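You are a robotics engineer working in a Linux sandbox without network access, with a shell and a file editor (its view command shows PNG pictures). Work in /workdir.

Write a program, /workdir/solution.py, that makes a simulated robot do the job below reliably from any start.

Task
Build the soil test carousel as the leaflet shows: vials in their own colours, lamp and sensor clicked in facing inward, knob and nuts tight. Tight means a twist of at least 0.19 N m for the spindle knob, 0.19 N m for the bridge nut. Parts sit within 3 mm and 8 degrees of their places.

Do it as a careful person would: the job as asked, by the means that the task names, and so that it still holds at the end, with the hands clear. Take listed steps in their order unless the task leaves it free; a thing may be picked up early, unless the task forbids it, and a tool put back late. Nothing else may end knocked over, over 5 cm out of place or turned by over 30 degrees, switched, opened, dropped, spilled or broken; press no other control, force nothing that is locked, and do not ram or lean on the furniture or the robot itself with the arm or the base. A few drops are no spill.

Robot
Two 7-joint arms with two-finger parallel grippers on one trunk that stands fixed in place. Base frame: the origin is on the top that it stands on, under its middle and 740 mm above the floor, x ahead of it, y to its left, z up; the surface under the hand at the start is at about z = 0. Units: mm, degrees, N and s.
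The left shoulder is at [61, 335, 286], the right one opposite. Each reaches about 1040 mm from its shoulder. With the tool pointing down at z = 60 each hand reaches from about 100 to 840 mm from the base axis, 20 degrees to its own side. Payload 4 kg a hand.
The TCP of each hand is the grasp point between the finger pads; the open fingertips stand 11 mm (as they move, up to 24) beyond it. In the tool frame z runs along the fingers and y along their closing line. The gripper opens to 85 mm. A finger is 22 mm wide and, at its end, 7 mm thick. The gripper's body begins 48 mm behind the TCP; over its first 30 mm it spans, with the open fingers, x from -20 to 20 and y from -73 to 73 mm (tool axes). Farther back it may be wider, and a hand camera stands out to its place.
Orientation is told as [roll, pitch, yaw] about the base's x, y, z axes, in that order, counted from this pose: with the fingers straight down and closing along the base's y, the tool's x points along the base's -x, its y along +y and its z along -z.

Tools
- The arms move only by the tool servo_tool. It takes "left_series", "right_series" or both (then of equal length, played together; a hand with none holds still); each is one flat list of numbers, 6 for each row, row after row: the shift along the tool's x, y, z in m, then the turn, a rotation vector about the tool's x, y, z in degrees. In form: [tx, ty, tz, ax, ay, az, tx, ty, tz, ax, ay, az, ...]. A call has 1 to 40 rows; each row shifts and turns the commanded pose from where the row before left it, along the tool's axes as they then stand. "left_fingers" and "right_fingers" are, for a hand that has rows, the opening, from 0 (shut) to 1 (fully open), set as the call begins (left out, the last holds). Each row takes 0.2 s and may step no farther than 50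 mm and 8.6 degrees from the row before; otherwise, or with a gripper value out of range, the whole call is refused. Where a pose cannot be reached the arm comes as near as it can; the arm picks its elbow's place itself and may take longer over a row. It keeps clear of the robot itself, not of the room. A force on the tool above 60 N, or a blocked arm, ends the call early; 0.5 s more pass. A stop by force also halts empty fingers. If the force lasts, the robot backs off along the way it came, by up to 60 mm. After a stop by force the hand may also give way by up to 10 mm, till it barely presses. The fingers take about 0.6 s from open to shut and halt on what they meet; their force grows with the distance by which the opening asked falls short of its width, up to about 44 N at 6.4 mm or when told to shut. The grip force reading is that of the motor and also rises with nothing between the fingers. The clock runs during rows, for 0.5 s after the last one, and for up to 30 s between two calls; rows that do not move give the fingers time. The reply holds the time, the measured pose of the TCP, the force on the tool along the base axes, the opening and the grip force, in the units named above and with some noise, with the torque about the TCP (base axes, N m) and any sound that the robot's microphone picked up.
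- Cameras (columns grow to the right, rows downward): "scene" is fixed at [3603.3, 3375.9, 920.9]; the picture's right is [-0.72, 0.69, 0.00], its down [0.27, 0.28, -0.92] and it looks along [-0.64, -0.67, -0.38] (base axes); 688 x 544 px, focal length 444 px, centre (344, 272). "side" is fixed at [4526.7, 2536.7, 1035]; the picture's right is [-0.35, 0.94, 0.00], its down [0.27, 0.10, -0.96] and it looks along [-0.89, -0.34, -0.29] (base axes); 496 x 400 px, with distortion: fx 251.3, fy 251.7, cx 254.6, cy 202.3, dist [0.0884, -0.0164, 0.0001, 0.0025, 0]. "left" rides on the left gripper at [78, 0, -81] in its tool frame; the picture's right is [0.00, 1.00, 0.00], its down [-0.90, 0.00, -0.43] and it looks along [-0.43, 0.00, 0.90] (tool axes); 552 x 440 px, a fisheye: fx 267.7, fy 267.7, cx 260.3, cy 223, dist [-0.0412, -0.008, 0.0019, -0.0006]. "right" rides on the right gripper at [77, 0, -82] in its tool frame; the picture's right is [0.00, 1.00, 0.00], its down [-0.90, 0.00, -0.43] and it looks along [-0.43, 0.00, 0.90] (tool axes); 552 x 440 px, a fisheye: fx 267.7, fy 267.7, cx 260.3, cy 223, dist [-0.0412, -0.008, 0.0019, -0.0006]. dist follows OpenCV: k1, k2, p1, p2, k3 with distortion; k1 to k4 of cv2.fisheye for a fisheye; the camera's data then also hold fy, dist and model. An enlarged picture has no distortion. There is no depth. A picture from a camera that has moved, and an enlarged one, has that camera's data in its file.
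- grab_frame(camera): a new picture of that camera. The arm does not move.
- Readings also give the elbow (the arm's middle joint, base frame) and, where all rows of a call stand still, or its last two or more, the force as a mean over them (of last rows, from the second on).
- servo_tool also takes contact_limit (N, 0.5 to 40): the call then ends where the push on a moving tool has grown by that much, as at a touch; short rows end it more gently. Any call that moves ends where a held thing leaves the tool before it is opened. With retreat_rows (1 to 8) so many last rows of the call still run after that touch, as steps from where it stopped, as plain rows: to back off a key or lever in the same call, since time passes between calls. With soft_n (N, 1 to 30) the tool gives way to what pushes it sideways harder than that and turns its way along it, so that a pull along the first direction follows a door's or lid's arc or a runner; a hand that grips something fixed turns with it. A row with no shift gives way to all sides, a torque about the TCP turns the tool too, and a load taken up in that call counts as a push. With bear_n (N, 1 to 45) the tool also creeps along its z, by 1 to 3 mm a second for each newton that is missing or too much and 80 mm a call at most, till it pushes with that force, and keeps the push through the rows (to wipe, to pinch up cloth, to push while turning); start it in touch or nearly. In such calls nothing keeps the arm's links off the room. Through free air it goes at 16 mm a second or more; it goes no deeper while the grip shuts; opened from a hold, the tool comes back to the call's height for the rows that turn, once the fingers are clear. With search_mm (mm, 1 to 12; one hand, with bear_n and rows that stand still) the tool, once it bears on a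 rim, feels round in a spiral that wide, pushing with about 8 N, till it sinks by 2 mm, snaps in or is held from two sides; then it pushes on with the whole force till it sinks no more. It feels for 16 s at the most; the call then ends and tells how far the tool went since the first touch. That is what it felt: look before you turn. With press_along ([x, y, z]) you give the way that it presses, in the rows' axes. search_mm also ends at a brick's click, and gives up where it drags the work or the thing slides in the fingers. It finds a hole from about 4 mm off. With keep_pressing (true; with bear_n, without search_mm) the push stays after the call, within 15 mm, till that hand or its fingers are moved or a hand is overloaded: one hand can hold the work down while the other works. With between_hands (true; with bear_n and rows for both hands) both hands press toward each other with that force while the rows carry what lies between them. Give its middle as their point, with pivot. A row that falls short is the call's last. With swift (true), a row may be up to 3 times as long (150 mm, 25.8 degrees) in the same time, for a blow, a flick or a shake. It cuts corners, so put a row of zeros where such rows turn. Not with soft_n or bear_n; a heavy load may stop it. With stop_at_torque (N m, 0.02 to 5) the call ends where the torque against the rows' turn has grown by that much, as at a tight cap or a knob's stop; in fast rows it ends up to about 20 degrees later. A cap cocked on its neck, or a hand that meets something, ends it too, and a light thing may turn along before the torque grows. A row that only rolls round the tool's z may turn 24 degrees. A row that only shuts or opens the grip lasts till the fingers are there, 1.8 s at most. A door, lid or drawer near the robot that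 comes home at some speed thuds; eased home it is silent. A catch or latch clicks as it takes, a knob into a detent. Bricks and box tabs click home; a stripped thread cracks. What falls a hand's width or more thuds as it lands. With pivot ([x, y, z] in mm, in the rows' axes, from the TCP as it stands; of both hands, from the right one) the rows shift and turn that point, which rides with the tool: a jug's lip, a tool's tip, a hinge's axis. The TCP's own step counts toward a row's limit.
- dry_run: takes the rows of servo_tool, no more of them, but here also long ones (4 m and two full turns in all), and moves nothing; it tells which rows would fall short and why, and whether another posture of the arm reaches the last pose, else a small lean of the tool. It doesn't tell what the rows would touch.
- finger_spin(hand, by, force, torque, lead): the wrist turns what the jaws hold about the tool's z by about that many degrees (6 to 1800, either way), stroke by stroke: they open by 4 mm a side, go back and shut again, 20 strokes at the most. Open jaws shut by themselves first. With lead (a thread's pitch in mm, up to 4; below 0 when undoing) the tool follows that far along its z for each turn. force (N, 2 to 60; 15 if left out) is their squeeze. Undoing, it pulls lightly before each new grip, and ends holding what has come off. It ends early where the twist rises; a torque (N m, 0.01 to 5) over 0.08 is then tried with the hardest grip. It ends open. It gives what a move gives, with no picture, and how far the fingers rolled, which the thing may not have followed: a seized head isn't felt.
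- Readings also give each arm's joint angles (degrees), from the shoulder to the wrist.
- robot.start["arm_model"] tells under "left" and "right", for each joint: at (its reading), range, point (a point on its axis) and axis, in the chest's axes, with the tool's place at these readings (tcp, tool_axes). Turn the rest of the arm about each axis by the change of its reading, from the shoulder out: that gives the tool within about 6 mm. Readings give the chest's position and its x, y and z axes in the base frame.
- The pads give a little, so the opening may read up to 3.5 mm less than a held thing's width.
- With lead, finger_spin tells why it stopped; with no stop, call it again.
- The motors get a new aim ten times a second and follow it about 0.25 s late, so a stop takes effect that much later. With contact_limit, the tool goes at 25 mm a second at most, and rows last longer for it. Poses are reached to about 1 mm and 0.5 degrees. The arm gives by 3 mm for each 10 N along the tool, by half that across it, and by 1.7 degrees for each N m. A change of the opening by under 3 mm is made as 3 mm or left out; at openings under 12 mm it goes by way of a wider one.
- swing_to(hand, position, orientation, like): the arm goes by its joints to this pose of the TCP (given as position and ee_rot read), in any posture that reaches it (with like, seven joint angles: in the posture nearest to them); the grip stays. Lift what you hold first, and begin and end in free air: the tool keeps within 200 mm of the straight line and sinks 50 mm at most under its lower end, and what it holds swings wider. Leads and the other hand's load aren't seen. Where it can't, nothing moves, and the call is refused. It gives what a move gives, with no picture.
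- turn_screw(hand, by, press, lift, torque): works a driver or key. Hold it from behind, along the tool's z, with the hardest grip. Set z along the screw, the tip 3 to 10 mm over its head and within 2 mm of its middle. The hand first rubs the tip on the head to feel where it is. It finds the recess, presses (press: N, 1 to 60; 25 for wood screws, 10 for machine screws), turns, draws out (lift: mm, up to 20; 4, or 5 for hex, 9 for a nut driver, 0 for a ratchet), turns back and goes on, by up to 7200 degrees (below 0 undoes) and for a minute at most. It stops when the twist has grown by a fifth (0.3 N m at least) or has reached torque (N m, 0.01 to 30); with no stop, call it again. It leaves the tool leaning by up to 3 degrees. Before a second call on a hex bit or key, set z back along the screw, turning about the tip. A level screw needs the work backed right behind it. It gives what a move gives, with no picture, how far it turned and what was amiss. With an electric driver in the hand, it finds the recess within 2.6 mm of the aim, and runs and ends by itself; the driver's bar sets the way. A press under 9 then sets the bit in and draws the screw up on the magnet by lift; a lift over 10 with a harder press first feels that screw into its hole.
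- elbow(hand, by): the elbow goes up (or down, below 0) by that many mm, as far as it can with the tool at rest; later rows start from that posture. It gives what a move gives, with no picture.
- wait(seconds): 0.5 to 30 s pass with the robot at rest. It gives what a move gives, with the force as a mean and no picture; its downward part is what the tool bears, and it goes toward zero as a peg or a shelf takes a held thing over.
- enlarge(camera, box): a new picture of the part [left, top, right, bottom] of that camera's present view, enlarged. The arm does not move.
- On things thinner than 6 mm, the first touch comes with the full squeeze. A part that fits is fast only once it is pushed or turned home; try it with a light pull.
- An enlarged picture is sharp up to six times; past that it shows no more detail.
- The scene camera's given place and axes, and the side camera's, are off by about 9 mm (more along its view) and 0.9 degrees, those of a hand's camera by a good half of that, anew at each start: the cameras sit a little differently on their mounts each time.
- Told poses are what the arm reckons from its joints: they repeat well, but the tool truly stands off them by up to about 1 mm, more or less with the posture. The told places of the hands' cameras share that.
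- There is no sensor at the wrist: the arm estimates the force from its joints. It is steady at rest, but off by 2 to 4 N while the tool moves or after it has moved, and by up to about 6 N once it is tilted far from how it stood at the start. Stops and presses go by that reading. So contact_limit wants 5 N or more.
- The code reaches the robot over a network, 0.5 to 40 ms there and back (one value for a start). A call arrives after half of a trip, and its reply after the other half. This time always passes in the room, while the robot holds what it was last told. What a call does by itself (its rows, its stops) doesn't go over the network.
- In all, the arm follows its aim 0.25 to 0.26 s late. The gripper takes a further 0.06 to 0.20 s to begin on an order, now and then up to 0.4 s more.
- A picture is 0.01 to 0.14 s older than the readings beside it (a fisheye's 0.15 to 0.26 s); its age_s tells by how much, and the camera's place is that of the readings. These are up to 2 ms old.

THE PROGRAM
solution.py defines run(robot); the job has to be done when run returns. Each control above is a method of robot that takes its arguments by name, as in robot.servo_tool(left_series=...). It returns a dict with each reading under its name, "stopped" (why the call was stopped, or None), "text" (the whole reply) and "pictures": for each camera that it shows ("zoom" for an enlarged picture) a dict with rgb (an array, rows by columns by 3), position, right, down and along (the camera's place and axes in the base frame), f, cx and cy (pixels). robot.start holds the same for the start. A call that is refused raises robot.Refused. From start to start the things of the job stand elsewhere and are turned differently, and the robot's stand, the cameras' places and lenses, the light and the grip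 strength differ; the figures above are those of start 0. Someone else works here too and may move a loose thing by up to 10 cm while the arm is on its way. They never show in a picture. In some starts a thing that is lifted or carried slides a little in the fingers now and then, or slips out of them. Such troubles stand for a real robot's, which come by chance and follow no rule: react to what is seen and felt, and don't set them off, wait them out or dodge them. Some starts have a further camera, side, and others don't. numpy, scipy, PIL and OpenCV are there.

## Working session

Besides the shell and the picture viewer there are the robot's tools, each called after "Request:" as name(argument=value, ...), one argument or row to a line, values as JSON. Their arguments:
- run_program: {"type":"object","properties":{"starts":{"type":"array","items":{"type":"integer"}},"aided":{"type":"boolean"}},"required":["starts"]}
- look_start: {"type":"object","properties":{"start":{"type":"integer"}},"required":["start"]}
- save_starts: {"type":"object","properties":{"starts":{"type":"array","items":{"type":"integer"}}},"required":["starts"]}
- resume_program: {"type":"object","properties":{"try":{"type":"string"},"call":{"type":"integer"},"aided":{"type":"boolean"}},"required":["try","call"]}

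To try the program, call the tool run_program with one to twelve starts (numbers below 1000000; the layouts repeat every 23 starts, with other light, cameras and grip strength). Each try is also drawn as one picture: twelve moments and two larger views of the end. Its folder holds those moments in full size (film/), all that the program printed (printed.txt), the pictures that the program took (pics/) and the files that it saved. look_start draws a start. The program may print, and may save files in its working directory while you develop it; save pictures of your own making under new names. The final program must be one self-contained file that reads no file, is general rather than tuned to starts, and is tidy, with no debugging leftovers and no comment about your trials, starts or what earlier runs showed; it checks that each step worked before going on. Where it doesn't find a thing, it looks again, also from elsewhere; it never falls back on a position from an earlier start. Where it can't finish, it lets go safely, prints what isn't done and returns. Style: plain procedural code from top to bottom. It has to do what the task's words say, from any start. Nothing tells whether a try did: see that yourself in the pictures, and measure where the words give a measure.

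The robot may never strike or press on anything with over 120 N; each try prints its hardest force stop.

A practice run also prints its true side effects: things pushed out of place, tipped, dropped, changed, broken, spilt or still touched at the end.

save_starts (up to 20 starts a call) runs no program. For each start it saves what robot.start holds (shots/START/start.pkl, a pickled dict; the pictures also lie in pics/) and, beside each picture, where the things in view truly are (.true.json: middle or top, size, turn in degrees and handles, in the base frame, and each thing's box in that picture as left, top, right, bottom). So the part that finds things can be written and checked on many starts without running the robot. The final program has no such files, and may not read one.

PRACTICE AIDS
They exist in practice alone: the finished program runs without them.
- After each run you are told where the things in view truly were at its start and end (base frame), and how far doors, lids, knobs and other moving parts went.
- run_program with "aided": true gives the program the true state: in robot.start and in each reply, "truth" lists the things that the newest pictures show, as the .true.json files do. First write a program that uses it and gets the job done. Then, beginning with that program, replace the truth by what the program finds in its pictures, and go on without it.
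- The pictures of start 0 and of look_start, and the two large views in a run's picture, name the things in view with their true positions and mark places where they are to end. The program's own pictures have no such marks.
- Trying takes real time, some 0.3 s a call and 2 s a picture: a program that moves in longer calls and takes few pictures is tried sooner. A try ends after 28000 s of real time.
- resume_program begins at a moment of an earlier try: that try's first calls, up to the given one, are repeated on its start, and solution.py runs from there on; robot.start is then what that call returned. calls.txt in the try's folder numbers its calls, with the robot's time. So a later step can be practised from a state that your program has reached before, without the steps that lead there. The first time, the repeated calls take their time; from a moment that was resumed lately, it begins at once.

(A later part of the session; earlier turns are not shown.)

```bash
cd /workdir; cat src/p4_vision.py src/p5_search.py
```

```text
# ---------------------------------------------------------------- colours

PALETTE = [  # hue, saturation and brightness under a plain camera, each with its spread
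    ('mat', 207, 3, 0.28, 0.035, 0.53, 0.20), ('mat', 209, 5, 0.30, 0.05, 0.33, 0.30),
    ('table', 104, 6, 0.27, 0.03, 0.54, 0.20), ('table', 108, 8, 0.29, 0.04, 0.33, 0.30),
    ('wood', 34, 3, 0.48, 0.06, 0.65, 0.30),
    ('red', 3, 5, 0.74, 0.12, 0.55, 0.45), ('orange', 23, 3.5, 0.80, 0.12, 0.58, 0.45),
    ('yellow', 42, 3.5, 0.78, 0.12, 0.62, 0.45), ('green', 127, 8, 0.58, 0.14, 0.38, 0.50),
    ('teal', 175, 7, 0.58, 0.13, 0.42, 0.45), ('blue', 214, 4, 0.60, 0.13, 0.36, 0.50),
    ('purple', 280, 10, 0.44, 0.13, 0.36, 0.50), ('brass', 42, 4, 0.62, 0.12, 0.45, 0.50),
    ('red', 5, 4, 0.62, 0.12, 0.82, 0.25), ('orange', 25, 3, 0.65, 0.11, 0.88, 0.25),
    ('yellow', 44, 3, 0.64, 0.11, 0.90, 0.25), ('green', 118, 8, 0.42, 0.09, 0.63, 0.25),
    ('blue', 215, 4, 0.40, 0.11, 0.64, 0.25), ('purple', 286, 9, 0.32, 0.09, 0.62, 0.25),
    ('black', 38, 9, 0.17, 0.05, 0.25, 0.45), ('white', 40, 8, 0.18, 0.06, 0.70, 0.28),
    ('steel', 40, 14, 0.13, 0.06, 0.58, 0.35), ('steel', 200, 16, 0.12, 0.07, 0.42, 0.25)]
GROUND = ('mat', 'table', 'wood')
NEUTRAL = ('black', 'white', 'steel')


def colour_tables(views):
    """For one camera, how likely each pixel value shows each colour; the mat tells its exposure and cast."""
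    points = carried(places['board'], [[x, y, MAT_TOP] for x in range(-130, 160, 9) for y in range(-340, 340, 9)])
    seen = np.vstack([sampled(view['rgb'], pixels(view, points[in_sight(view, points, scene())])) for view in views])
    gain = np.median(seen[seen[:, 2] >= seen[:, 0]], 0) / [0.385, 0.467, 0.535]
    noise = RANDOM.standard_t(6, (150000, 3))
    density = {}
    for colour, *figures in PALETTE:
        hue, saturation, brightness = (noise * figures[1::2]).T
        hsv = np.c_[(figures[0] + hue) % 360, (figures[2] + saturation).clip(0, 1), figures[4] * np.exp(brightness)]
        cells = (cv2.cvtColor(np.float32([hsv]), cv2.COLOR_HSV2RGB)[0] * gain / 4).clip(0, 63).astype(int)
        counts = np.bincount(cells @ [4096, 64, 1], minlength=64 ** 3).reshape(64, 64, 64)
        density[colour] = density.get(colour, 0) + gaussian_filter(np.float32(counts), 0.7).ravel()
    rivals = {colour: counts * (1 if colour in GROUND else 0.03 if colour in NEUTRAL else 0.2)
              for colour, counts in density.items()}
    total = sum(rivals.values()) + 0.05
    return {colour: counts / (counts + total - rivals[colour]) for colour, counts in density.items()}


def chance(view, colour):
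    """For each pixel, how likely it shows that colour."""
    maps = view['maps']
    if 'cells' not in maps:
        maps['cells'] = (cv2.GaussianBlur(view['rgb'], (0, 0), 0.8) // 4).astype(np.int32) @ np.int32([4096, 64, 1])
    if colour not in maps:
        maps[colour] = state[view['hand']]['colours'][colour][maps['cells']]
    return maps[colour]


def tones(view):
    """The picture as brightness and two colour differences."""
    if 'tones' not in view['maps']:
        mix = np.float32([[0.3, 0.3, 0.3], [0.8, -0.8, 0], [0.4, 0.4, -0.8]])
        view['maps']['tones'] = cv2.transform(cv2.GaussianBlur(np.float32(view['rgb']), (0, 0), 0.8), mix)
    return view['maps']['tones']


# ---------------------------------------------------------------- measuring by edges

def in_sight(view, points, others):
    """Which points a view shows, with the other things and the hand's own fingers in the way."""
    shown = in_frame(view, pixels(view, points), 4)
    blockers = [*others, (hand_shape(view['opening']), view['tool'])]
    shown[shown] = ~hidden(points[shown], eye_of(view)[:3, 3], blockers)
    return shown


def visible_edges(view, form, pose, others, rough=False):
    """The edges that a view shows: points and outward ways in the thing's frame, and the colour inside."""
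    point, run, first, second, into_first, into_second = form['edges'].transpose(1, 0, 2)
    sight = unit(carried(inverse(pose), eye_of(view)[:3, 3]) - point)
    a, b = (first * sight).sum(1), (second * sight).sum(1)
    border = (a > 0) != (b > 0)
    crease = (np.minimum(a, b) > 0.2) & ((first * second).sum(1) < 0.5)
    grazed = border & ~(first.any(1) & second.any(1)) & (np.maximum(a, b) < 0.25)
    wanted = border & (form['edge_colour'] != 'any') if rough else border | crease
    keep = np.flatnonzero(wanted & ~grazed & (length(np.cross(run, sight)) > 0.3))
    keep = keep[in_sight(view, carried(pose, point[keep]), [(form, pose), *others])]
    across = unit(np.cross(run, sight))
    across *= -np.sign((across * np.where((a > 0)[:, None], into_first, into_second)).sum(1))[:, None]
    return point[keep], across[keep], np.where(border, form['edge_colour'], 'any')[keep]


def edge_misses(view, pose, edges, reach):
    """For each edge point: where it is, its outward way, how far out the picture has the edge, and a weight."""
    points, across, colours = carried(pose, edges[0]), edges[1] @ pose[:3, :3].T, edges[2]
    eye = eye_of(view)
    grain = float(np.median((points - eye[:3, 3]) @ eye[:3, 2])) / view['f']
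    reach = max(reach, 2.5 * grain)
    step = max(0.7 * grain, reach / 14)
    count = math.ceil(reach / step) + 3
    offsets = np.arange(-count, count + 1) * step
    spots = pixels(view, points[:, None] + offsets[:, None] * across[:, None])
    profile = sampled(tones(view), spots)
    slope = length(profile[:, 2:] - profile[:, :-2]) * (in_frame(view, spots[:, 2:]) & in_frame(view, spots[:, :-2]))
    left, middle, right = slope[:, 1:-3], slope[:, 2:-2], slope[:, 3:-1]
    fitting = np.zeros_like(middle)
    for colour in set(colours) - {'any'}:
        likely = sampled(chance(view, colour), spots[colours == colour])
        inner, outer = likely[:, :-6] + likely[:, 1:-5], likely[:, 6:] + likely[:, 5:-1]
        fitting[colours == colour] = ((inner - outer) / 2).clip(0)
    strength = middle ** 2 / (middle ** 2 + 7 ** 2) * (middle >= left) * (middle > right)
    merit = strength * (0.3 + fitting) * (1 + 0.15 * np.log1p(middle)) * np.exp(-(offsets[3:-3] / reach) ** 2)
    pick = np.arange(len(points)), merit.argmax(1)
    bend = np.minimum(left[pick] - 2 * middle[pick] + right[pick], -1e-6)
    miss = offsets[3:-3][pick[1]] + step * (0.5 * (left[pick] - right[pick]) / bend).clip(-1, 1)
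    return points, across, miss, strength[pick] * (0.4 + 0.6 * fitting[pick]), grain


def robust_step(rows, misses, weights, scales, slack, drift):
    """The step that best explains the misses, with the whole drift from the first guess held near slack."""
    step = np.zeros(len(slack))
    for _ in range(4):
        trust = weights / (1 + ((misses - rows @ step) / scales) ** 2) ** 2
        step = np.linalg.solve(rows.T @ (rows * trust[:, None]) + np.diag(slack ** -2.0),
                               rows.T @ (trust * misses) - drift / slack ** 2)
    return step


def edge_rows(view, pose, edges, reach, pivot):
    """One view's part of a fit: how a step of the thing about the pivot moves each edge, and the misses."""
    points, across, miss, strength, grain = edge_misses(view, pose, edges, reach)
    weight = strength * min(1, 100 / len(points)) / (0.2 ** 2 + (0.5 * grain) ** 2)
    scale = np.full(len(points), max(0.5 * reach, 1.2 * grain))
    return np.c_[across, np.cross(points - pivot, across)], miss, weight, scale, strength


def fitted(form, pose, views, others, reaches=(3, 2, 1.5, 1, 0.7), slack=(8, 8, 8, 25, 25, 25), axes=STILL):
    """The pose at which the thing's edges lie on those in the views; slack is along and about the axes.

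    Also gives how many of its edge points an average view bears out, and how many it should show.
    """
    frame = np.kron(np.eye(2), axes[:3, :3])
    slack = np.r_[slack[:3], np.radians(slack[3:]), [0.6 if len(views) > 1 else 0.001] * 3 * len(views)]
    drift, borne, count = np.zeros(len(slack)), 0.0, 0
    for turn_number, reach in enumerate(reaches):
        if turn_number % 2 == 0:
            edges = [visible_edges(view, form, pose, others, reach > 4) for view in views]
        pivot, parts = carried(pose, form['centre']), []
        for view, seen, offset, own in zip(views, edges, drift[6:].reshape(-1, 3), np.eye(len(views))):
            if len(seen[0]):
                moves, *rest = edge_rows(view, shift(*offset) @ pose, seen, reach, pivot)
                parts.append((np.c_[moves @ frame, np.kron(own, moves[:, :3])], *rest))
        if not parts:
            break
        rows, misses, weights, scales, strengths = (np.concatenate(column) for column in zip(*parts))
        step = robust_step(rows, misses, weights, scales, slack, drift)
        drift += step
        pose = nudged(pose, frame @ step[:6], pivot)
        borne, count = np.sqrt(strengths) @ np.exp(-((misses - rows @ step) / (1.3 * scales)) ** 2), len(misses)
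    return pose, borne / len(views), count / len(views)


def calibrate(views):
    """Finds the board, the plate and how each camera sits on its mount, all together."""
    names = ('board', 'plate')
    slack = np.r_[[30, 30, 0.01, 1e-5, 1e-5, 0.1] * 2, [5, 5, 10, 0.015, 0.015, 0.015] * 2]
    drift = np.zeros(len(slack))
    for turn_number, reach in enumerate((24, 18, 14, 10, 7, 5, 3, 2, 1.5, 1, 0.8, 0.8)):
        if turn_number % 4 == 0:
            edges = {(i, name): visible_edges(view, shapes[name], places[name], scene(name))
                     for i, view in enumerate(views) for name in names}
        parts = []
        for (i, name), seen in edges.items():
            if len(seen[0]):
                view, pivot = views[i], places[name][:3, 3]
                moves, *rest = edge_rows(view, places[name], seen, reach, pivot)
                eye = eye_of(view)
                swings = moves[:, 3:] + np.cross(pivot - eye[:3, 3], moves[:, :3])
                rows = np.zeros((len(moves), 4, 6))
                rows[:, names.index(name)] = moves
                rows[:, 2 + HANDS.index(view['hand'])] = -np.c_[moves[:, :3] @ eye[:3, :3], swings @ eye[:3, :3]]
                parts.append((rows.reshape(len(moves), -1), *rest[:3]))
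        step = robust_step(*(np.concatenate(column) for column in zip(*parts)), slack, drift)
        drift += step
        for name, move in zip(names, step.reshape(4, 6)):
            places[name] = nudged(places[name], move, places[name][:3, 3])
        for hand, move in zip(HANDS, step.reshape(4, 6)[2:]):
            state[hand]['mount'] = state[hand]['mount'] @ nudged(STILL, move, np.zeros(3))
    places['surroundings'] = places['board']


# ---------------------------------------------------------------- finding the parts

def account_for(view, things, afresh=False):
    """Notes which pixels of a view the ground and the things explain, and which the things may hide."""
    if afresh:
        spots = np.int32(pixels(view, mat_rim(view)).round())
        mat = cv2.fillPoly(np.zeros(view['rgb'].shape[:2], np.uint8), [spots], 1)
        view['known'] = np.max([chance(view, 'wood'), chance(view, 'mat') * cv2.dilate(mat, np.ones((9, 9))),
                                chance(view, 'table') * (1 - cv2.erode(mat, np.ones((9, 9))))], 0)
        view['covered'] = np.zeros(mat.shape, bool)
        things = [*things, (hand_shape(view['opening']), view['tool'])]
    eye, masks = eye_of(view), {}
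    for form, pose in things:
        for piece in form['solids']:
            corners = carried(pose, piece['corners'])
            ahead = (corners - eye[:3, 3]) @ eye[:3, 2] > 15
            if ahead.sum() > 2 and piece['colour'] not in ('any', *GROUND):
                mask = masks.setdefault(piece['colour'], np.zeros(view['known'].shape, np.uint8))
                cv2.fillConvexPoly(mask, cv2.convexHull(np.int32(pixels(view, corners[ahead]).round())), 1)
    for colour, mask in masks.items():
        mask = cv2.dilate(mask, np.ones((5, 5)))
        for alike in NEUTRAL if colour in NEUTRAL else [colour]:
            view['known'] = np.maximum(view['known'], chance(view, alike) * mask)
        view['covered'] |= mask > 0


def mat_rim(view):
    """The part of the mat's rim that lies ahead of the camera."""
    corners = carried(places['board'] @ shift(12.5, 0, MAT_TOP), np.c_[oblong(156, 356), np.zeros(4)])
    rim = np.linspace(corners, np.roll(corners, -1, 0), 30, axis=1).reshape(-1, 3)
    eye = eye_of(view)
    return rim + eye[:3, 2] * (15 - (rim - eye[:3, 3]) @ eye[:3, 2]).clip(0)[:, None]


def gain(view, colour):
    """For each pixel, how much better that colour would explain it; steel may mirror anything."""
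    better = chance(view, colour) - view['known']
    return np.where(view['covered'] | (colour == 'steel'), better.clip(-0.25), better)


def candidates(form, views, middle, reach):
    """The likeliest places for a thing within reach of the middle, by its colour in all the views."""
    cell = 5
    axes = [np.arange(-half, half + 1, cell) for half in reach]
    ground = carried(middle, np.stack(np.meshgrid(*axes, [0], indexing='ij'), -1).reshape(-1, 3))
    heights = (8, 18, 30, 44, 60, 80, 105)
    votes, count = np.zeros((2, len(heights), len(ground)), np.float32)
    points = np.array([ground * [1, 1, 0] + height * Z for height in heights])
    for view in views:
        spots = pixels(view, points)
        weight = in_frame(view, spots) * (300 / length(points - view['pose'][:3, 3])) ** 2
        votes += sampled(gain(view, form['key']).clip(-0.5), spots) * weight
        count += weight
    votes *= sunk(points[:, :, None], height_maps(*set(places) - {'surroundings', 'robot'})[1]) < 0
    votes = (votes / (count + 0.7)).reshape(len(heights), len(axes[0]), -1)
    votes = gaussian_filter(votes.clip(0), (0.5, *[min(form['radius'], 30) / cell / 4] * 2)).ravel()
    points, found = points.reshape(-1, 3), []
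    while len(found) < 4 and votes.max() > 0.04:
        found.append(points[votes.argmax()])
        votes[length((points - found[-1]) * [1, 1, 0.5]) < 10 + 0.6 * form['radius']] = 0
    return found


def colour_scores(form, poses, views, gains, ground, count=150):
    """For each pose, the area in mm2 that it explains in an average view, and the area that it takes up."""
    pick = np.flatnonzero(form['skin_colour'] != 'any')
    share = max(1, len(pick) / count)
    pick = pick[np.arange(0, len(pick) - 0.5, share).astype(int)]
    points = carried(poses, form['skin'][pick, 0])
    normals = form['skin'][pick, 1] @ np.swapaxes(poses[:, :3, :3], 1, 2)
    layers = np.searchsorted(colours_of(form), form['skin_colour'][pick])
    scores, areas = np.zeros((2, len(poses)))
    for view, maps in zip(views, gains):
        spots = pixels(view, points)
        facing = (normals * unit(eye_of(view)[:3, 3] - points)).sum(-1).clip(0) * in_frame(view, spots)
        column, row = np.moveaxis((spots + 0.5).clip(0, np.array(maps.shape[:0:-1]) - 1).astype(int), -1, 0)
        scores += (facing * maps[layers, row, column]) @ form['skin_area'][pick]
        areas += facing @ form['skin_area'][pick]
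    floor, tops = ground
    scores -= 0.03 * areas * ((sunk(points, floor) - 1.5).clip(0) + (-sunk(points, tops) - 3).clip(0))
    return scores * share / len(views), areas * share / len(views)


def colours_of(form):
    return sorted(set(form['skin_colour']) - {'any'})


def jittered(form, poses, millimetres, degrees):
    """Each pose shifted and turned about the thing's centre by chance."""
    centres = carried(poses, form['centre'][None])[:, 0]
    turns = Rotation.from_rotvec(RANDOM.normal(0, degrees, (len(poses), 3)), degrees=True).as_matrix()
    moved = poses.copy()
    moved[:, :3, :3] = turns @ poses[:, :3, :3]
    moved[:, :3, 3] = centres + RANDOM.normal(0, millimetres, centres.shape) - moved[:, :3, :3] @ form['centre']
    return moved


def levelled(form, pose):
    """The nearest pose in which the thing's axis is plumb."""
    axis = pose[:3, 2] * math.copysign(1, pose[2, 2])
    step = np.r_[0, 0, 0, unit(np.cross(axis, Z)) * math.radians(angle_between(axis, Z))]
    return nudged(pose, step, carried(pose, form['centre']))


def twins(form, pose):
    """The poses in which a thing fills nearly the same space, in a group for each side that may be up."""
    centre, sector = shift(*form['centre']), 360 // form['sides']
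    return [np.array([pose @ centre @ flip @ turn((angle + spin) * Z) @ inverse(centre)
                      for spin in ([0] if form['round'] else range(-sector // 2, sector // 2, 5))])
            for flip in ([STILL] if form['flips'] else [STILL, FLIP]) for angle in range(0, 360, sector)]


def unlike(form, a, b):
    """The angle by which two poses of a thing differ in a way that matters."""
    tilt = angle_between(a[:3, 2], b[:3, 2])
    if form['flips']:
        return min(tilt, 180 - tilt)
    return tilt if form['round'] else apart(a, b)[1]


def climbed(form, poses, views, gains, ground, stages, swing=70):
    """The pose that explains most, reached by trial and error from the best of the given ones."""
    scores = colour_scores(form, poses, views, gains, ground, 150 if len(poses) > 100 else 1000)[0]
    for keep, millimetres in stages:
        poses = poses[np.argsort(-scores)[:keep]]
        litter = min(48, 192 // len(poses))
        young = jittered(form, np.repeat(poses, litter, 0), millimetres, millimetres * swing / form['radius'])
        young[::litter] = poses
        scores = colour_scores(form, young, views, gains, ground)[0].reshape(len(poses), litter)
        poses, scores = young[scores.argmax(1) + litter * np.arange(len(poses))], scores.max(1)
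    return poses[scores.argmax()], scores.max()


def clearest(views, centre, count):
    """The views that show a place largest."""
    views = [view for view in views if in_frame(view, pixels(view, centre), 8)]
    return sorted(views, key=lambda view: length(view['pose'][:3, 3] - centre) / view['f'])[:count]


def mouth_evidence(form, pose, views, others):
    """Above zero where the pictures show the open end dark inside, and the shut end even."""
    evidence = 0.0
    radius, height = form['mouth']
    ring = np.c_[circle(radius), np.full(len(circle(radius)), height + 0.3)]
    for sign, end in zip((1, -1), twins(form, pose)):
        rim, inside = carried(end[0], ring), carried(end[0], ring * [0.6, 0.6, 1])
        for view in views:
            facing = unit(eye_of(view)[:3, 3] - rim.mean(0)) @ end[0, :3, 2]
            if facing > 0.25 and in_sight(view, rim, others).mean() > 0.7:
                outer, inner = (sampled(tones(view), pixels(view, points))[:, 0] + 5 for points in (rim, inside))
                evidence += sign * facing * (np.clip(np.log(np.median(outer) / np.quantile(inner, 0.3)), 0, 0.4) - 0.17)
    return evidence


def search(name, centres, views, hint=None):
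    """A part near one of the centres: its pose, how well it matches, and its lead over its best twin.

    The hint is a pose near the first centre that is tried in any case.
    """
    form, others = shapes[name], scene(name, 'surroundings')
    ground = height_maps(*set(places) - {'surroundings', 'robot'})[0], height_maps(name)[0]
    rough, trials, results = [], [], []
    for centre in centres:
        near = clearest(views, centre, 5)
        if len(near) < 2:
            continue
        evidence = near, [np.array([gain(view, colour) for colour in colours_of(form)]) for view in near], ground
        seeds = np.array([shift(*centre) @ turn(heading * Z) @ turn(tilt * X) @ turn(spin * Z) @ shift(*-form['centre'])
                          for heading in range(0, 360, 15) for tilt, spin in
                          [(0, 0), (0, 7), (180, 0), (45, 0), (90, 0), (90, 90), (90, 180), (90, 270)]])
        seeds = jittered(form, np.repeat(seeds, 2, 0), 2 + form['radius'] / 12, 4)
        stages = [(24, 4), (24, 3), (16, 2.5), (12, 2), (8, 1.5), (4, 1), (2, 0.7)]
        rough.append((*climbed(form, seeds, *evidence, stages), evidence))
        if hint is not None and centre is centres[0]:
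            rough.append((*climbed(form, hint[None], *evidence, [(1, 1)], 0), evidence))
            trials += [(hint, 70, evidence), (levelled(form, hint), 0, evidence)]
    least = 0.6 * max([25] + [score for _, score, _ in rough])
    for pose, _, evidence in [entry for entry in rough if entry[1] > least]:
        starts = [(twin, 70) for twin in twins(form, pose)]
        starts += [(twin, 0) for twin in twins(form, levelled(form, pose))]
        for start, swing in starts:
            twin, score = climbed(form, start, *evidence, [(1, 2.5), (1, 1.5), (1, 0.7)], swing)
            if score > least:
                trials.append((twin, swing, evidence))
    reaches = [reach for reach in (12, 8, 6, 4.5) if reach < form['radius'] / 6] + [3, 2, 1.5, 1, 0.7]
    for pose, swing, evidence in trials:
        slack = (8, 8, 8, 25, 25, 25) if swing else (8, 8, 8, 0.01, 0.01, 25)
        pose, borne, count = fitted(form, pose, evidence[0], others, reaches, slack)
        score, area = np.ravel(colour_scores(form, pose[None], *evidence, 1000))
        merit = score / 25 + borne - (0.4 if swing else 0.37) * count
        merit += 60 * mouth_evidence(form, pose, evidence[0], others) if form['mouth'] else 0
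        results.append((merit, pose, score / max(area, 1), borne / max(count, 1)))
    if not results:
        return None, (0, 0), 0.0
    merit, pose, *match = max(results, key=lambda result: result[0])
    return pose, match, merit - max([result[0] for result in results if unlike(form, result[1], pose) > 40] + [-99])
```

```bash
cd /workdir; cat src/p6_plan.py src/p7_track.py
```

```text
# ---------------------------------------------------------------- choosing a grasp and a goal

VIALS = [f'{colour} vial' for colour in RING_ANGLE]
STEPS = [['bearing'], ['carousel'], ['knob'], VIALS, ['lamp'], ['sensor'], ['spacer 1', 'spacer 2'],
         ['bridge'], ['nut 1', 'nut 2'], ['funnel']]
SEATS = {  # what a part goes on, and its pose there
    'bearing': ('plate', shift(z=PLATE_TOP)), 'carousel': ('plate', shift(z=38)), 'knob': ('plate', shift(z=86)),
    **{f'{colour} vial': ('carousel', ring_place(colour) @ shift(z=3.7)) for colour in RING_ANGLE},
    'lamp': ('plate', shift(*SOCKET * [1, -1], 27)), 'sensor': ('plate', shift(*SOCKET, 27) @ turn(180 * Z)),
    'spacer 1': ('plate', shift(*POST * [1, -1], PLATE_TOP)), 'spacer 2': ('plate', shift(*POST, PLATE_TOP)),
    'bridge': ('plate', shift(POST[0], 0, 107)),
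    'nut 1': ('plate', shift(*POST * [1, -1], 115)), 'nut 2': ('plate', shift(*POST, 115)),
    'funnel': ('bridge', shift(z=-8))}
SLANTS = [0] + [sign * slant for slant in (10, 20, 30, 38, 45, 52, 60, 75, 90, 105, 120, 135) for sign in (1, -1)]

WIDE, NARROW = 15, 8   # how much wider than a part the fingers open

built = {'plate'}   # the plate and the parts that sit on it
fastened = set()    # the parts that have taken the whole twist or push


def seat_of(name):
    base, pose = SEATS[name]
    return (places[base] if base in built else seat_of(base)) @ pose


def alikes(form, pose, flips=True):
    """The poses in which a part is as good as in the given one."""
    if form['round']:
        lowest = pose[2, :2]
        pose = pose @ turn(math.degrees(math.atan2(lowest[1], lowest[0])) * Z)
    centre = shift(*form['centre'])
    spins = range(0, 360, 15) if form['round'] else (0, 180) if form['flips'] else (0,)
    return np.array([pose @ centre @ flip @ turn(spin * Z) @ inverse(centre)
                     for flip in ([STILL, FLIP] if flips and form['flips'] else [STILL]) for spin in spins])


@functools.cache
def grasps_of(name):
    """Tool poses in a part's frame that hold it, the widths held, and what each costs in firmness."""
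    form, grasps = shapes[name], []
    bodies = [piece['planes'] for piece in form['solids'] if piece['shown'] == 'all']
    for low, high, width, ways, frame in form['grips']:
        hand, tip = hand_shape(round(width + 2)), tip_of(width)
        points = np.vstack([hand['fingers'][::2], hand['body'][hand['body'][:, 2] > -70]])
        line = carried(frame, np.arange(low + 0.5, high)[:, None] * Z)
        heights = np.arange(max(high - 6, (low + high) / 2), low, -12)
        for way, slant in itertools.product(ways, SLANTS):
            axes = turn(way * Z) @ turn(slant * Y) @ FLIP
            asides = (-6, 0, 6) if len(heights) == 1 and abs(slant) > 15 else (0,)
            for height, aside, depth in itertools.product(heights, asides, (10, 7, 4, 2, 0, -2)):
                pose = frame @ shift(z=height) @ axes @ shift(aside, 0, depth - tip)
                x, _, z = carried(inverse(pose), line).T
                touch = line[(np.abs(x) < 10) & (z < tip - 1) & (z > tip - 37)]
                if len(touch) >= 4 and all(
                        (carried(pose, points) @ planes[:, :3].T - planes[:, 3]).max(1).min() > 0 for planes in bodies):
                    lever, endwise = length(touch.mean(0) - form['centre']), abs(frame[2, 1])
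                    grasps.append((pose, round(width), 5 / len(touch) + lever / 100 + abs(aside) / 20 + endwise))
    return [np.array(column) for column in zip(*grasps)]


def backed_off(poses, distance):
    """Tool poses moved as nearly upward as they can go without moving along the closing line."""
    closing, moved = poses[..., :3, 1], poses.copy()
    moved[..., :3, 3] += distance * unit(Z - closing * closing[..., 2:])
    return moved


def burden(hand, poses, openings, rise, maps):
    """How awkward and crowded each tool pose is, with the way up from it; infinite where the hand has no room."""
    costs = np.maximum(strain(hand, poses), strain(hand, shift(z=rise) @ poses))
    costs[np.abs(poses[:, 2, 1]) > 0.6] = np.inf
    for barred in state[hand]['barred']:
        alike = (poses[:, :3, :3] * barred[:3, :3]).sum((1, 2)) > 2.95
        costs[alike & (length(poses[:, :3, 3] - barred[:3, 3]) < 50)] = np.inf
    for opening in np.unique(openings):
        form = hand_shape(int(opening))
        for points, tops, margin, distance, penalty in [
                (form['fingers'], maps[0], 1.5, 0, np.inf), (form['body'], maps[1], 2.5, 0, np.inf),
                (form['fingers'], maps[0], 1.5, 25, np.inf), (form['fingers'], maps[1], 1.5, 0, 0.6),
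                (form['body'][::4], maps[2], 2.5, 0, 0.3)]:
            alive = np.flatnonzero(np.isfinite(costs) & (openings == opening))
            for some in np.array_split(alive, len(alive) // 200 + 1):
                costs[some[sunk(carried(backed_off(poses[some], distance), points), tops) > -margin]] += penalty
    return costs


def picks(hand, name, maps):
    """For each grasp, the cheapest way to take a part where it lies: cost, tool pose and opening."""
    grasps, widths, firmness = grasps_of(name)
    poses = alikes(shapes[name], places[name])[:, None] @ grasps
    costs = np.array([burden(hand, poses.reshape(-1, 4, 4), np.tile(widths + play, len(poses)), 60, maps) + extra
                      for play, extra in [(WIDE, 0), (NARROW, 0.7)]]).reshape(-1, len(grasps))
    narrow, twin = np.divmod(costs.argmin(0), len(poses))
    return (costs.min(0) + firmness + 0.3 * state[hand]['parked'], poses[twin, np.arange(len(grasps))],
            widths + np.where(narrow, NARROW, WIDE))


def clear_height(name, pose):
    """How far a part has to rise from a pose to be over what is there."""
    form = shapes[name]
    return max(0.0, sunk(carried(pose, np.vstack([form['skin'][:, 0], form['corners']])), height_maps(name)[0]))


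def suits_seat(form, grasps):
    """Which grasps are upright enough, and for a screw also central enough, to seat a part with."""
    central = length(carried(grasps, [[0, 0, 15]])[:, 0, :2]) < 1.5
    return (angle_between(grasps[:, :3, 2], -Z) < form['slant']) & (central | (not form['screw']))


def cheapest(hand, grasps, widths, costs, goals, extras, rise, maps):
    """The cheapest pair of a grasp and a goal for a hand: its cost, the grasp's number and the goal."""
    usable = np.flatnonzero(np.isfinite(costs))
    poses = (goals @ grasps[usable, None]).reshape(-1, 4, 4)
    given = (costs[usable, None] + extras).ravel()
    least = given + strain(hand, poses)
    order = np.argsort(least)[:min(6000, np.isfinite(least).sum())]
    best = (np.inf, None, None)
    for some in np.array_split(order, len(order) // 200 + 1):
        if not len(some) or least[some[0]] > best[0] - 0.2:
            break
        totals = given[some] + burden(hand, poses[some], widths[usable[some // len(goals)]] + NARROW, rise, maps)
        if totals.min() < best[0]:
            grasp, goal = divmod(some[totals.argmin()], len(goals))
            best = (totals.min(), usable[grasp], goals[goal])
    return best


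def free_spots(radius, maps):
    """Places on the mat with room for a part, well apart, and a cost for little room."""
    spots = carried(places['board'], [[x, y, MAT_TOP] for x in range(-130, 160, 10) for y in range(-340, 341, 10)])
    rooms = cv2.distanceTransform(np.uint8(np.abs(maps[0] - MAT_TOP) < 0.5), cv2.DIST_L2, 5)
    rooms = rooms[tuple((spots[:, :2] - MAP_CORNER).astype(int).T)] - radius
    chosen, costs = [], []
    while rooms.max() > 8 and len(chosen) < 14:
        chosen.append(spots[rooms.argmax()])
        costs.append(max(0, 1 - rooms.max() / 35))
        rooms[length(spots - chosen[-1]) < 70] = 0
    return chosen, np.array(costs)


def onward_grasps(hand, name, upright, maps):
    """How a hand would take a part up again from its rest: one grasp for each way of the tool, with its cost."""
    form, (grasps, widths, firmness) = shapes[name], grasps_of(name)
    if upright:
        suited, seat = np.flatnonzero(suits_seat(form, grasps)), seat_of(name)
        poses = (alikes(form, seat, False)[:, None] @ grasps[suited]).reshape(-1, 4, 4)
        costs = burden(hand, poses, np.resize(widths[suited] + NARROW, len(poses)), clear_height(name, seat) + 15, maps)
        costs = costs.reshape(-1, len(suited)).min(0) + firmness[suited]
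        order = np.argsort(costs)
    else:
        suited = np.flatnonzero(np.abs(angle_between(grasps[:, :3, 2], -Z) - 45) < 1)
        costs, order = np.full(len(suited), 5), np.argsort(-firmness[suited])
    firsts = order[np.unique(grasps[suited[order], :3, :3].round(2) + 0.0, axis=0, return_index=True)[1]]
    return [(grasps[suited[k]], widths[suited[k]], costs[k]) for k in firsts if np.isfinite(costs[k])]


def resting_goals(name, upright, maps):
    """Poses in which a part may be set down, and what it will cost to go on from each."""
    form = shapes[name]
    turns = [turn(yaw * Z) for yaw in range(0, 360, 15)] if upright else [
        turn(yaw * Z) @ turn(90 * way) for yaw in range(0, 360, 30) for way in (X, Y, -X, -Y)]
    turns = np.array(turns) @ shift(*-form['centre'])
    corners = carried(turns, form['corners'])
    turns[:, 2, 3] -= corners[..., 2].min(1)
    spots, costs = free_spots(length(corners[..., :2]).max(), maps)
    goals = np.array([shift(*spot) @ turns for spot in spots]).reshape(-1, 4, 4)
    onward = np.full(len(goals), np.inf)
    for hand in HANDS:
        for grasp, width, cost in onward_grasps(hand, name, upright, maps):
            poses = goals @ grasp
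            worth = np.flatnonzero((np.abs(poses[:, 2, 1]) < 0.1) & (strain(hand, poses) + cost < onward))
            then = burden(hand, poses[worth], np.full(len(worth), width + WIDE), 70, maps) + cost
            onward[worth] = np.minimum(onward[worth], then)
    onward = onward.reshape(len(spots), len(turns))
    if form['round']:
        onward = np.where(turns[:, :3, 2] @ turns[:, :3, 2].T > 0.99, onward[:, None], np.inf).min(2)
    return goals, (onward + costs[:, None]).ravel() + 2.5


def best_goal(name, grasps, widths, costs, maps, to_seat):
    """Where a part should go next, given each hand's costs of the grasps; None where it can go nowhere."""
    form, best = shapes[name], dict(cost=np.inf)
    for kind, least in [('seat', 0), ('upright', 3.5), ('lying', 9)][not to_seat:]:
        if best['cost'] < least:
            break
        if kind == 'seat':
            goals, rise = alikes(form, seat_of(name), False), clear_height(name, seat_of(name)) + 15
            extras, unfit = np.zeros(len(goals)), np.where(suits_seat(form, grasps), 0, np.inf)
        else:
            (goals, extras), rise, unfit = resting_goals(name, kind == 'upright', maps), 20, 0
        for hand in costs:
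            cost, number, goal = cheapest(hand, grasps, widths, costs[hand] + unfit, goals, extras, rise, maps)
            if cost < best['cost']:
                best = dict(cost=cost, kind=kind, hand=hand, number=number, goal=goal, rise=rise)
    return best if np.isfinite(best['cost']) else None


def best_move(name, to_seat=True, without=()):
    """How to take a part and where to bring it, as if some things were not there; None where there is no way."""
    maps, (grasps, widths, _) = height_maps(name, *without), grasps_of(name)
    ways = {hand: picks(hand, name, maps) for hand in HANDS}
    move = best_goal(name, grasps, widths, {hand: ways[hand][0] for hand in HANDS}, maps, to_seat)
    if move:
        _, tool, opening = (column[move['number']] for column in ways[move['hand']])
        move.update(name=name, grasp=grasps[move['number']], width=int(widths[move['number']]), tool=tool, opening=int(opening))
    return move


# ---------------------------------------------------------------- keeping track of the parts

PLAINEST_FIRST = ['carousel', 'funnel', 'lamp', 'sensor', 'bridge', *VIALS, 'knob', 'bearing',
                  'nut 1', 'nut 2', 'spacer 1', 'spacer 2']


def centre_of(name):
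    return carried(places[name], shapes[name]['centre'])


def moved(name, before):
    """Whether a part is no longer where it was."""
    form = shapes[name]
    return length(centre_of(name) - carried(before, form['centre'])) > 2 or unlike(form, places[name], before) > 5


def across_kit(point):
    return carried(inverse(places['board']), point)[1]


def sweep(centres, half, distance, count=2, hands=HANDS):
    """Views of each of the places from several sides."""
    views = []
    for centre in centres:
        seen = []
        for _ in range(count):
            view = look(hands, centre, half, distance, seen)
            seen += [view] if view else []
        views += seen
    return views


def follow_plate(views):
    """Measures the plate again, which may have slid with all that is on it."""
    before = places['plate']
    after, borne, count = fitted(shapes['plate'], before, views, scene('plate', 'surroundings'),
                                 (4, 3, 2, 1.5, 1, 0.7), (1, 1, 0.001, 0.001, 0.001, 0.3))
    if borne > 0.3 * count:
        for name in built:
            places[name] = after @ inverse(before) @ places[name]


def examine(name):
    """Measures a part from close by and tells whether it is there; if not, its place is forgotten."""
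    form, pose, views, seen = shapes[name], places.pop(name), [], False
    places[name] = pose
    for number in range(4):
        centre, way = carried(pose, form['centre']), pose[:3, :3] @ form['telltale']
        wish = (lambda eye: 2 - 2 * abs(unit(eye - centre) @ way)) if number > 1 else None
        view = look(HANDS, centre, form['radius'] + 22, 205, views, wish)
        views += [view] if view else []
        if len(views) < 2:
            continue
        if length((centre - places['plate'][:3, 3])[:2]) < 100:
            follow_plate(views)
        for view in views:
            account_for(view, scene(name), True)
        found, (colour, edges), lead = search(name, [centre], views, pose)
        on_seat = found is not None and length((carried(found, form['centre']) - seat_of(name)[:3, 3])[:2]) < 5
        seen = colour > 0.15 and edges > 0.38 or on_seat and edges > 0.42
        if seen:
            pose = found
        if seen and lead > 6 and length(carried(pose, form['centre']) - centre) < 15 or not seen and number > 1:
            break
    places[name] = pose
    if not seen:
        del places[name]
    return seen


def find(names, near=None):
    """Looks for the parts that have no known place, farther and farther; tells whether all have one now."""
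    rounds = [([near], 170, 300)] if near is not None else []
    for stations, half, distance in [([(35, y) for y in range(-360, 361, 180)], 215, 340),
                                     ([(x, y) for y in range(-480, 481, 160) for x in (-80, 140)], 160, 290)]:
        rounds.append((carried(places['board'], [(*station, 20) for station in stations]), half, distance))
    for centres, half, distance in rounds:
        missing = [name for name in PLAINEST_FIRST if name in names and name not in places]
        if not missing:
            break
        views = sweep(centres, half, distance, 2 if len(centres) > 1 else 3)
        for view in views:
            account_for(view, scene(), True)
        for name in missing:
            pose = search(name, candidates(shapes[name], views, places['board'] @ shift(25), (250, 580)), views)[0]
            if pose is not None:
                places[name] = pose
                for view in views:
                    account_for(view, [(shapes[name], pose)])
        del views
        for name in sorted(set(missing) & set(places), key=lambda name: -across_kit(centre_of(name))):
            examine(name)
    return all(name in places for name in names)


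def find_again(name):
    """Measures a part anew, and looks for it where it is no longer at its place."""
    centre = centre_of(name)
    return examine(name) or find([name], centre)


def find_kit():
    """Finds the board and the plate, and learns each camera's colours and mount on them."""
    kit, match = kit_guess([state[hand]['lens'] for hand in HANDS])
    places.update(robot=STILL, board=kit, plate=kit, surroundings=kit)
    views = []
    for hand in HANDS:
        own = sweep([carried(kit, [0, 0, PLATE_TOP])], 120, 240, 4, [hand])
        own += sweep([carried(kit, [35, y, 20]) for y in (-180, 180)], 215, 340, 1, [hand])
        state[hand]['colours'] = colour_tables(own)
        views += own
    calibrate(views)
    return True
```

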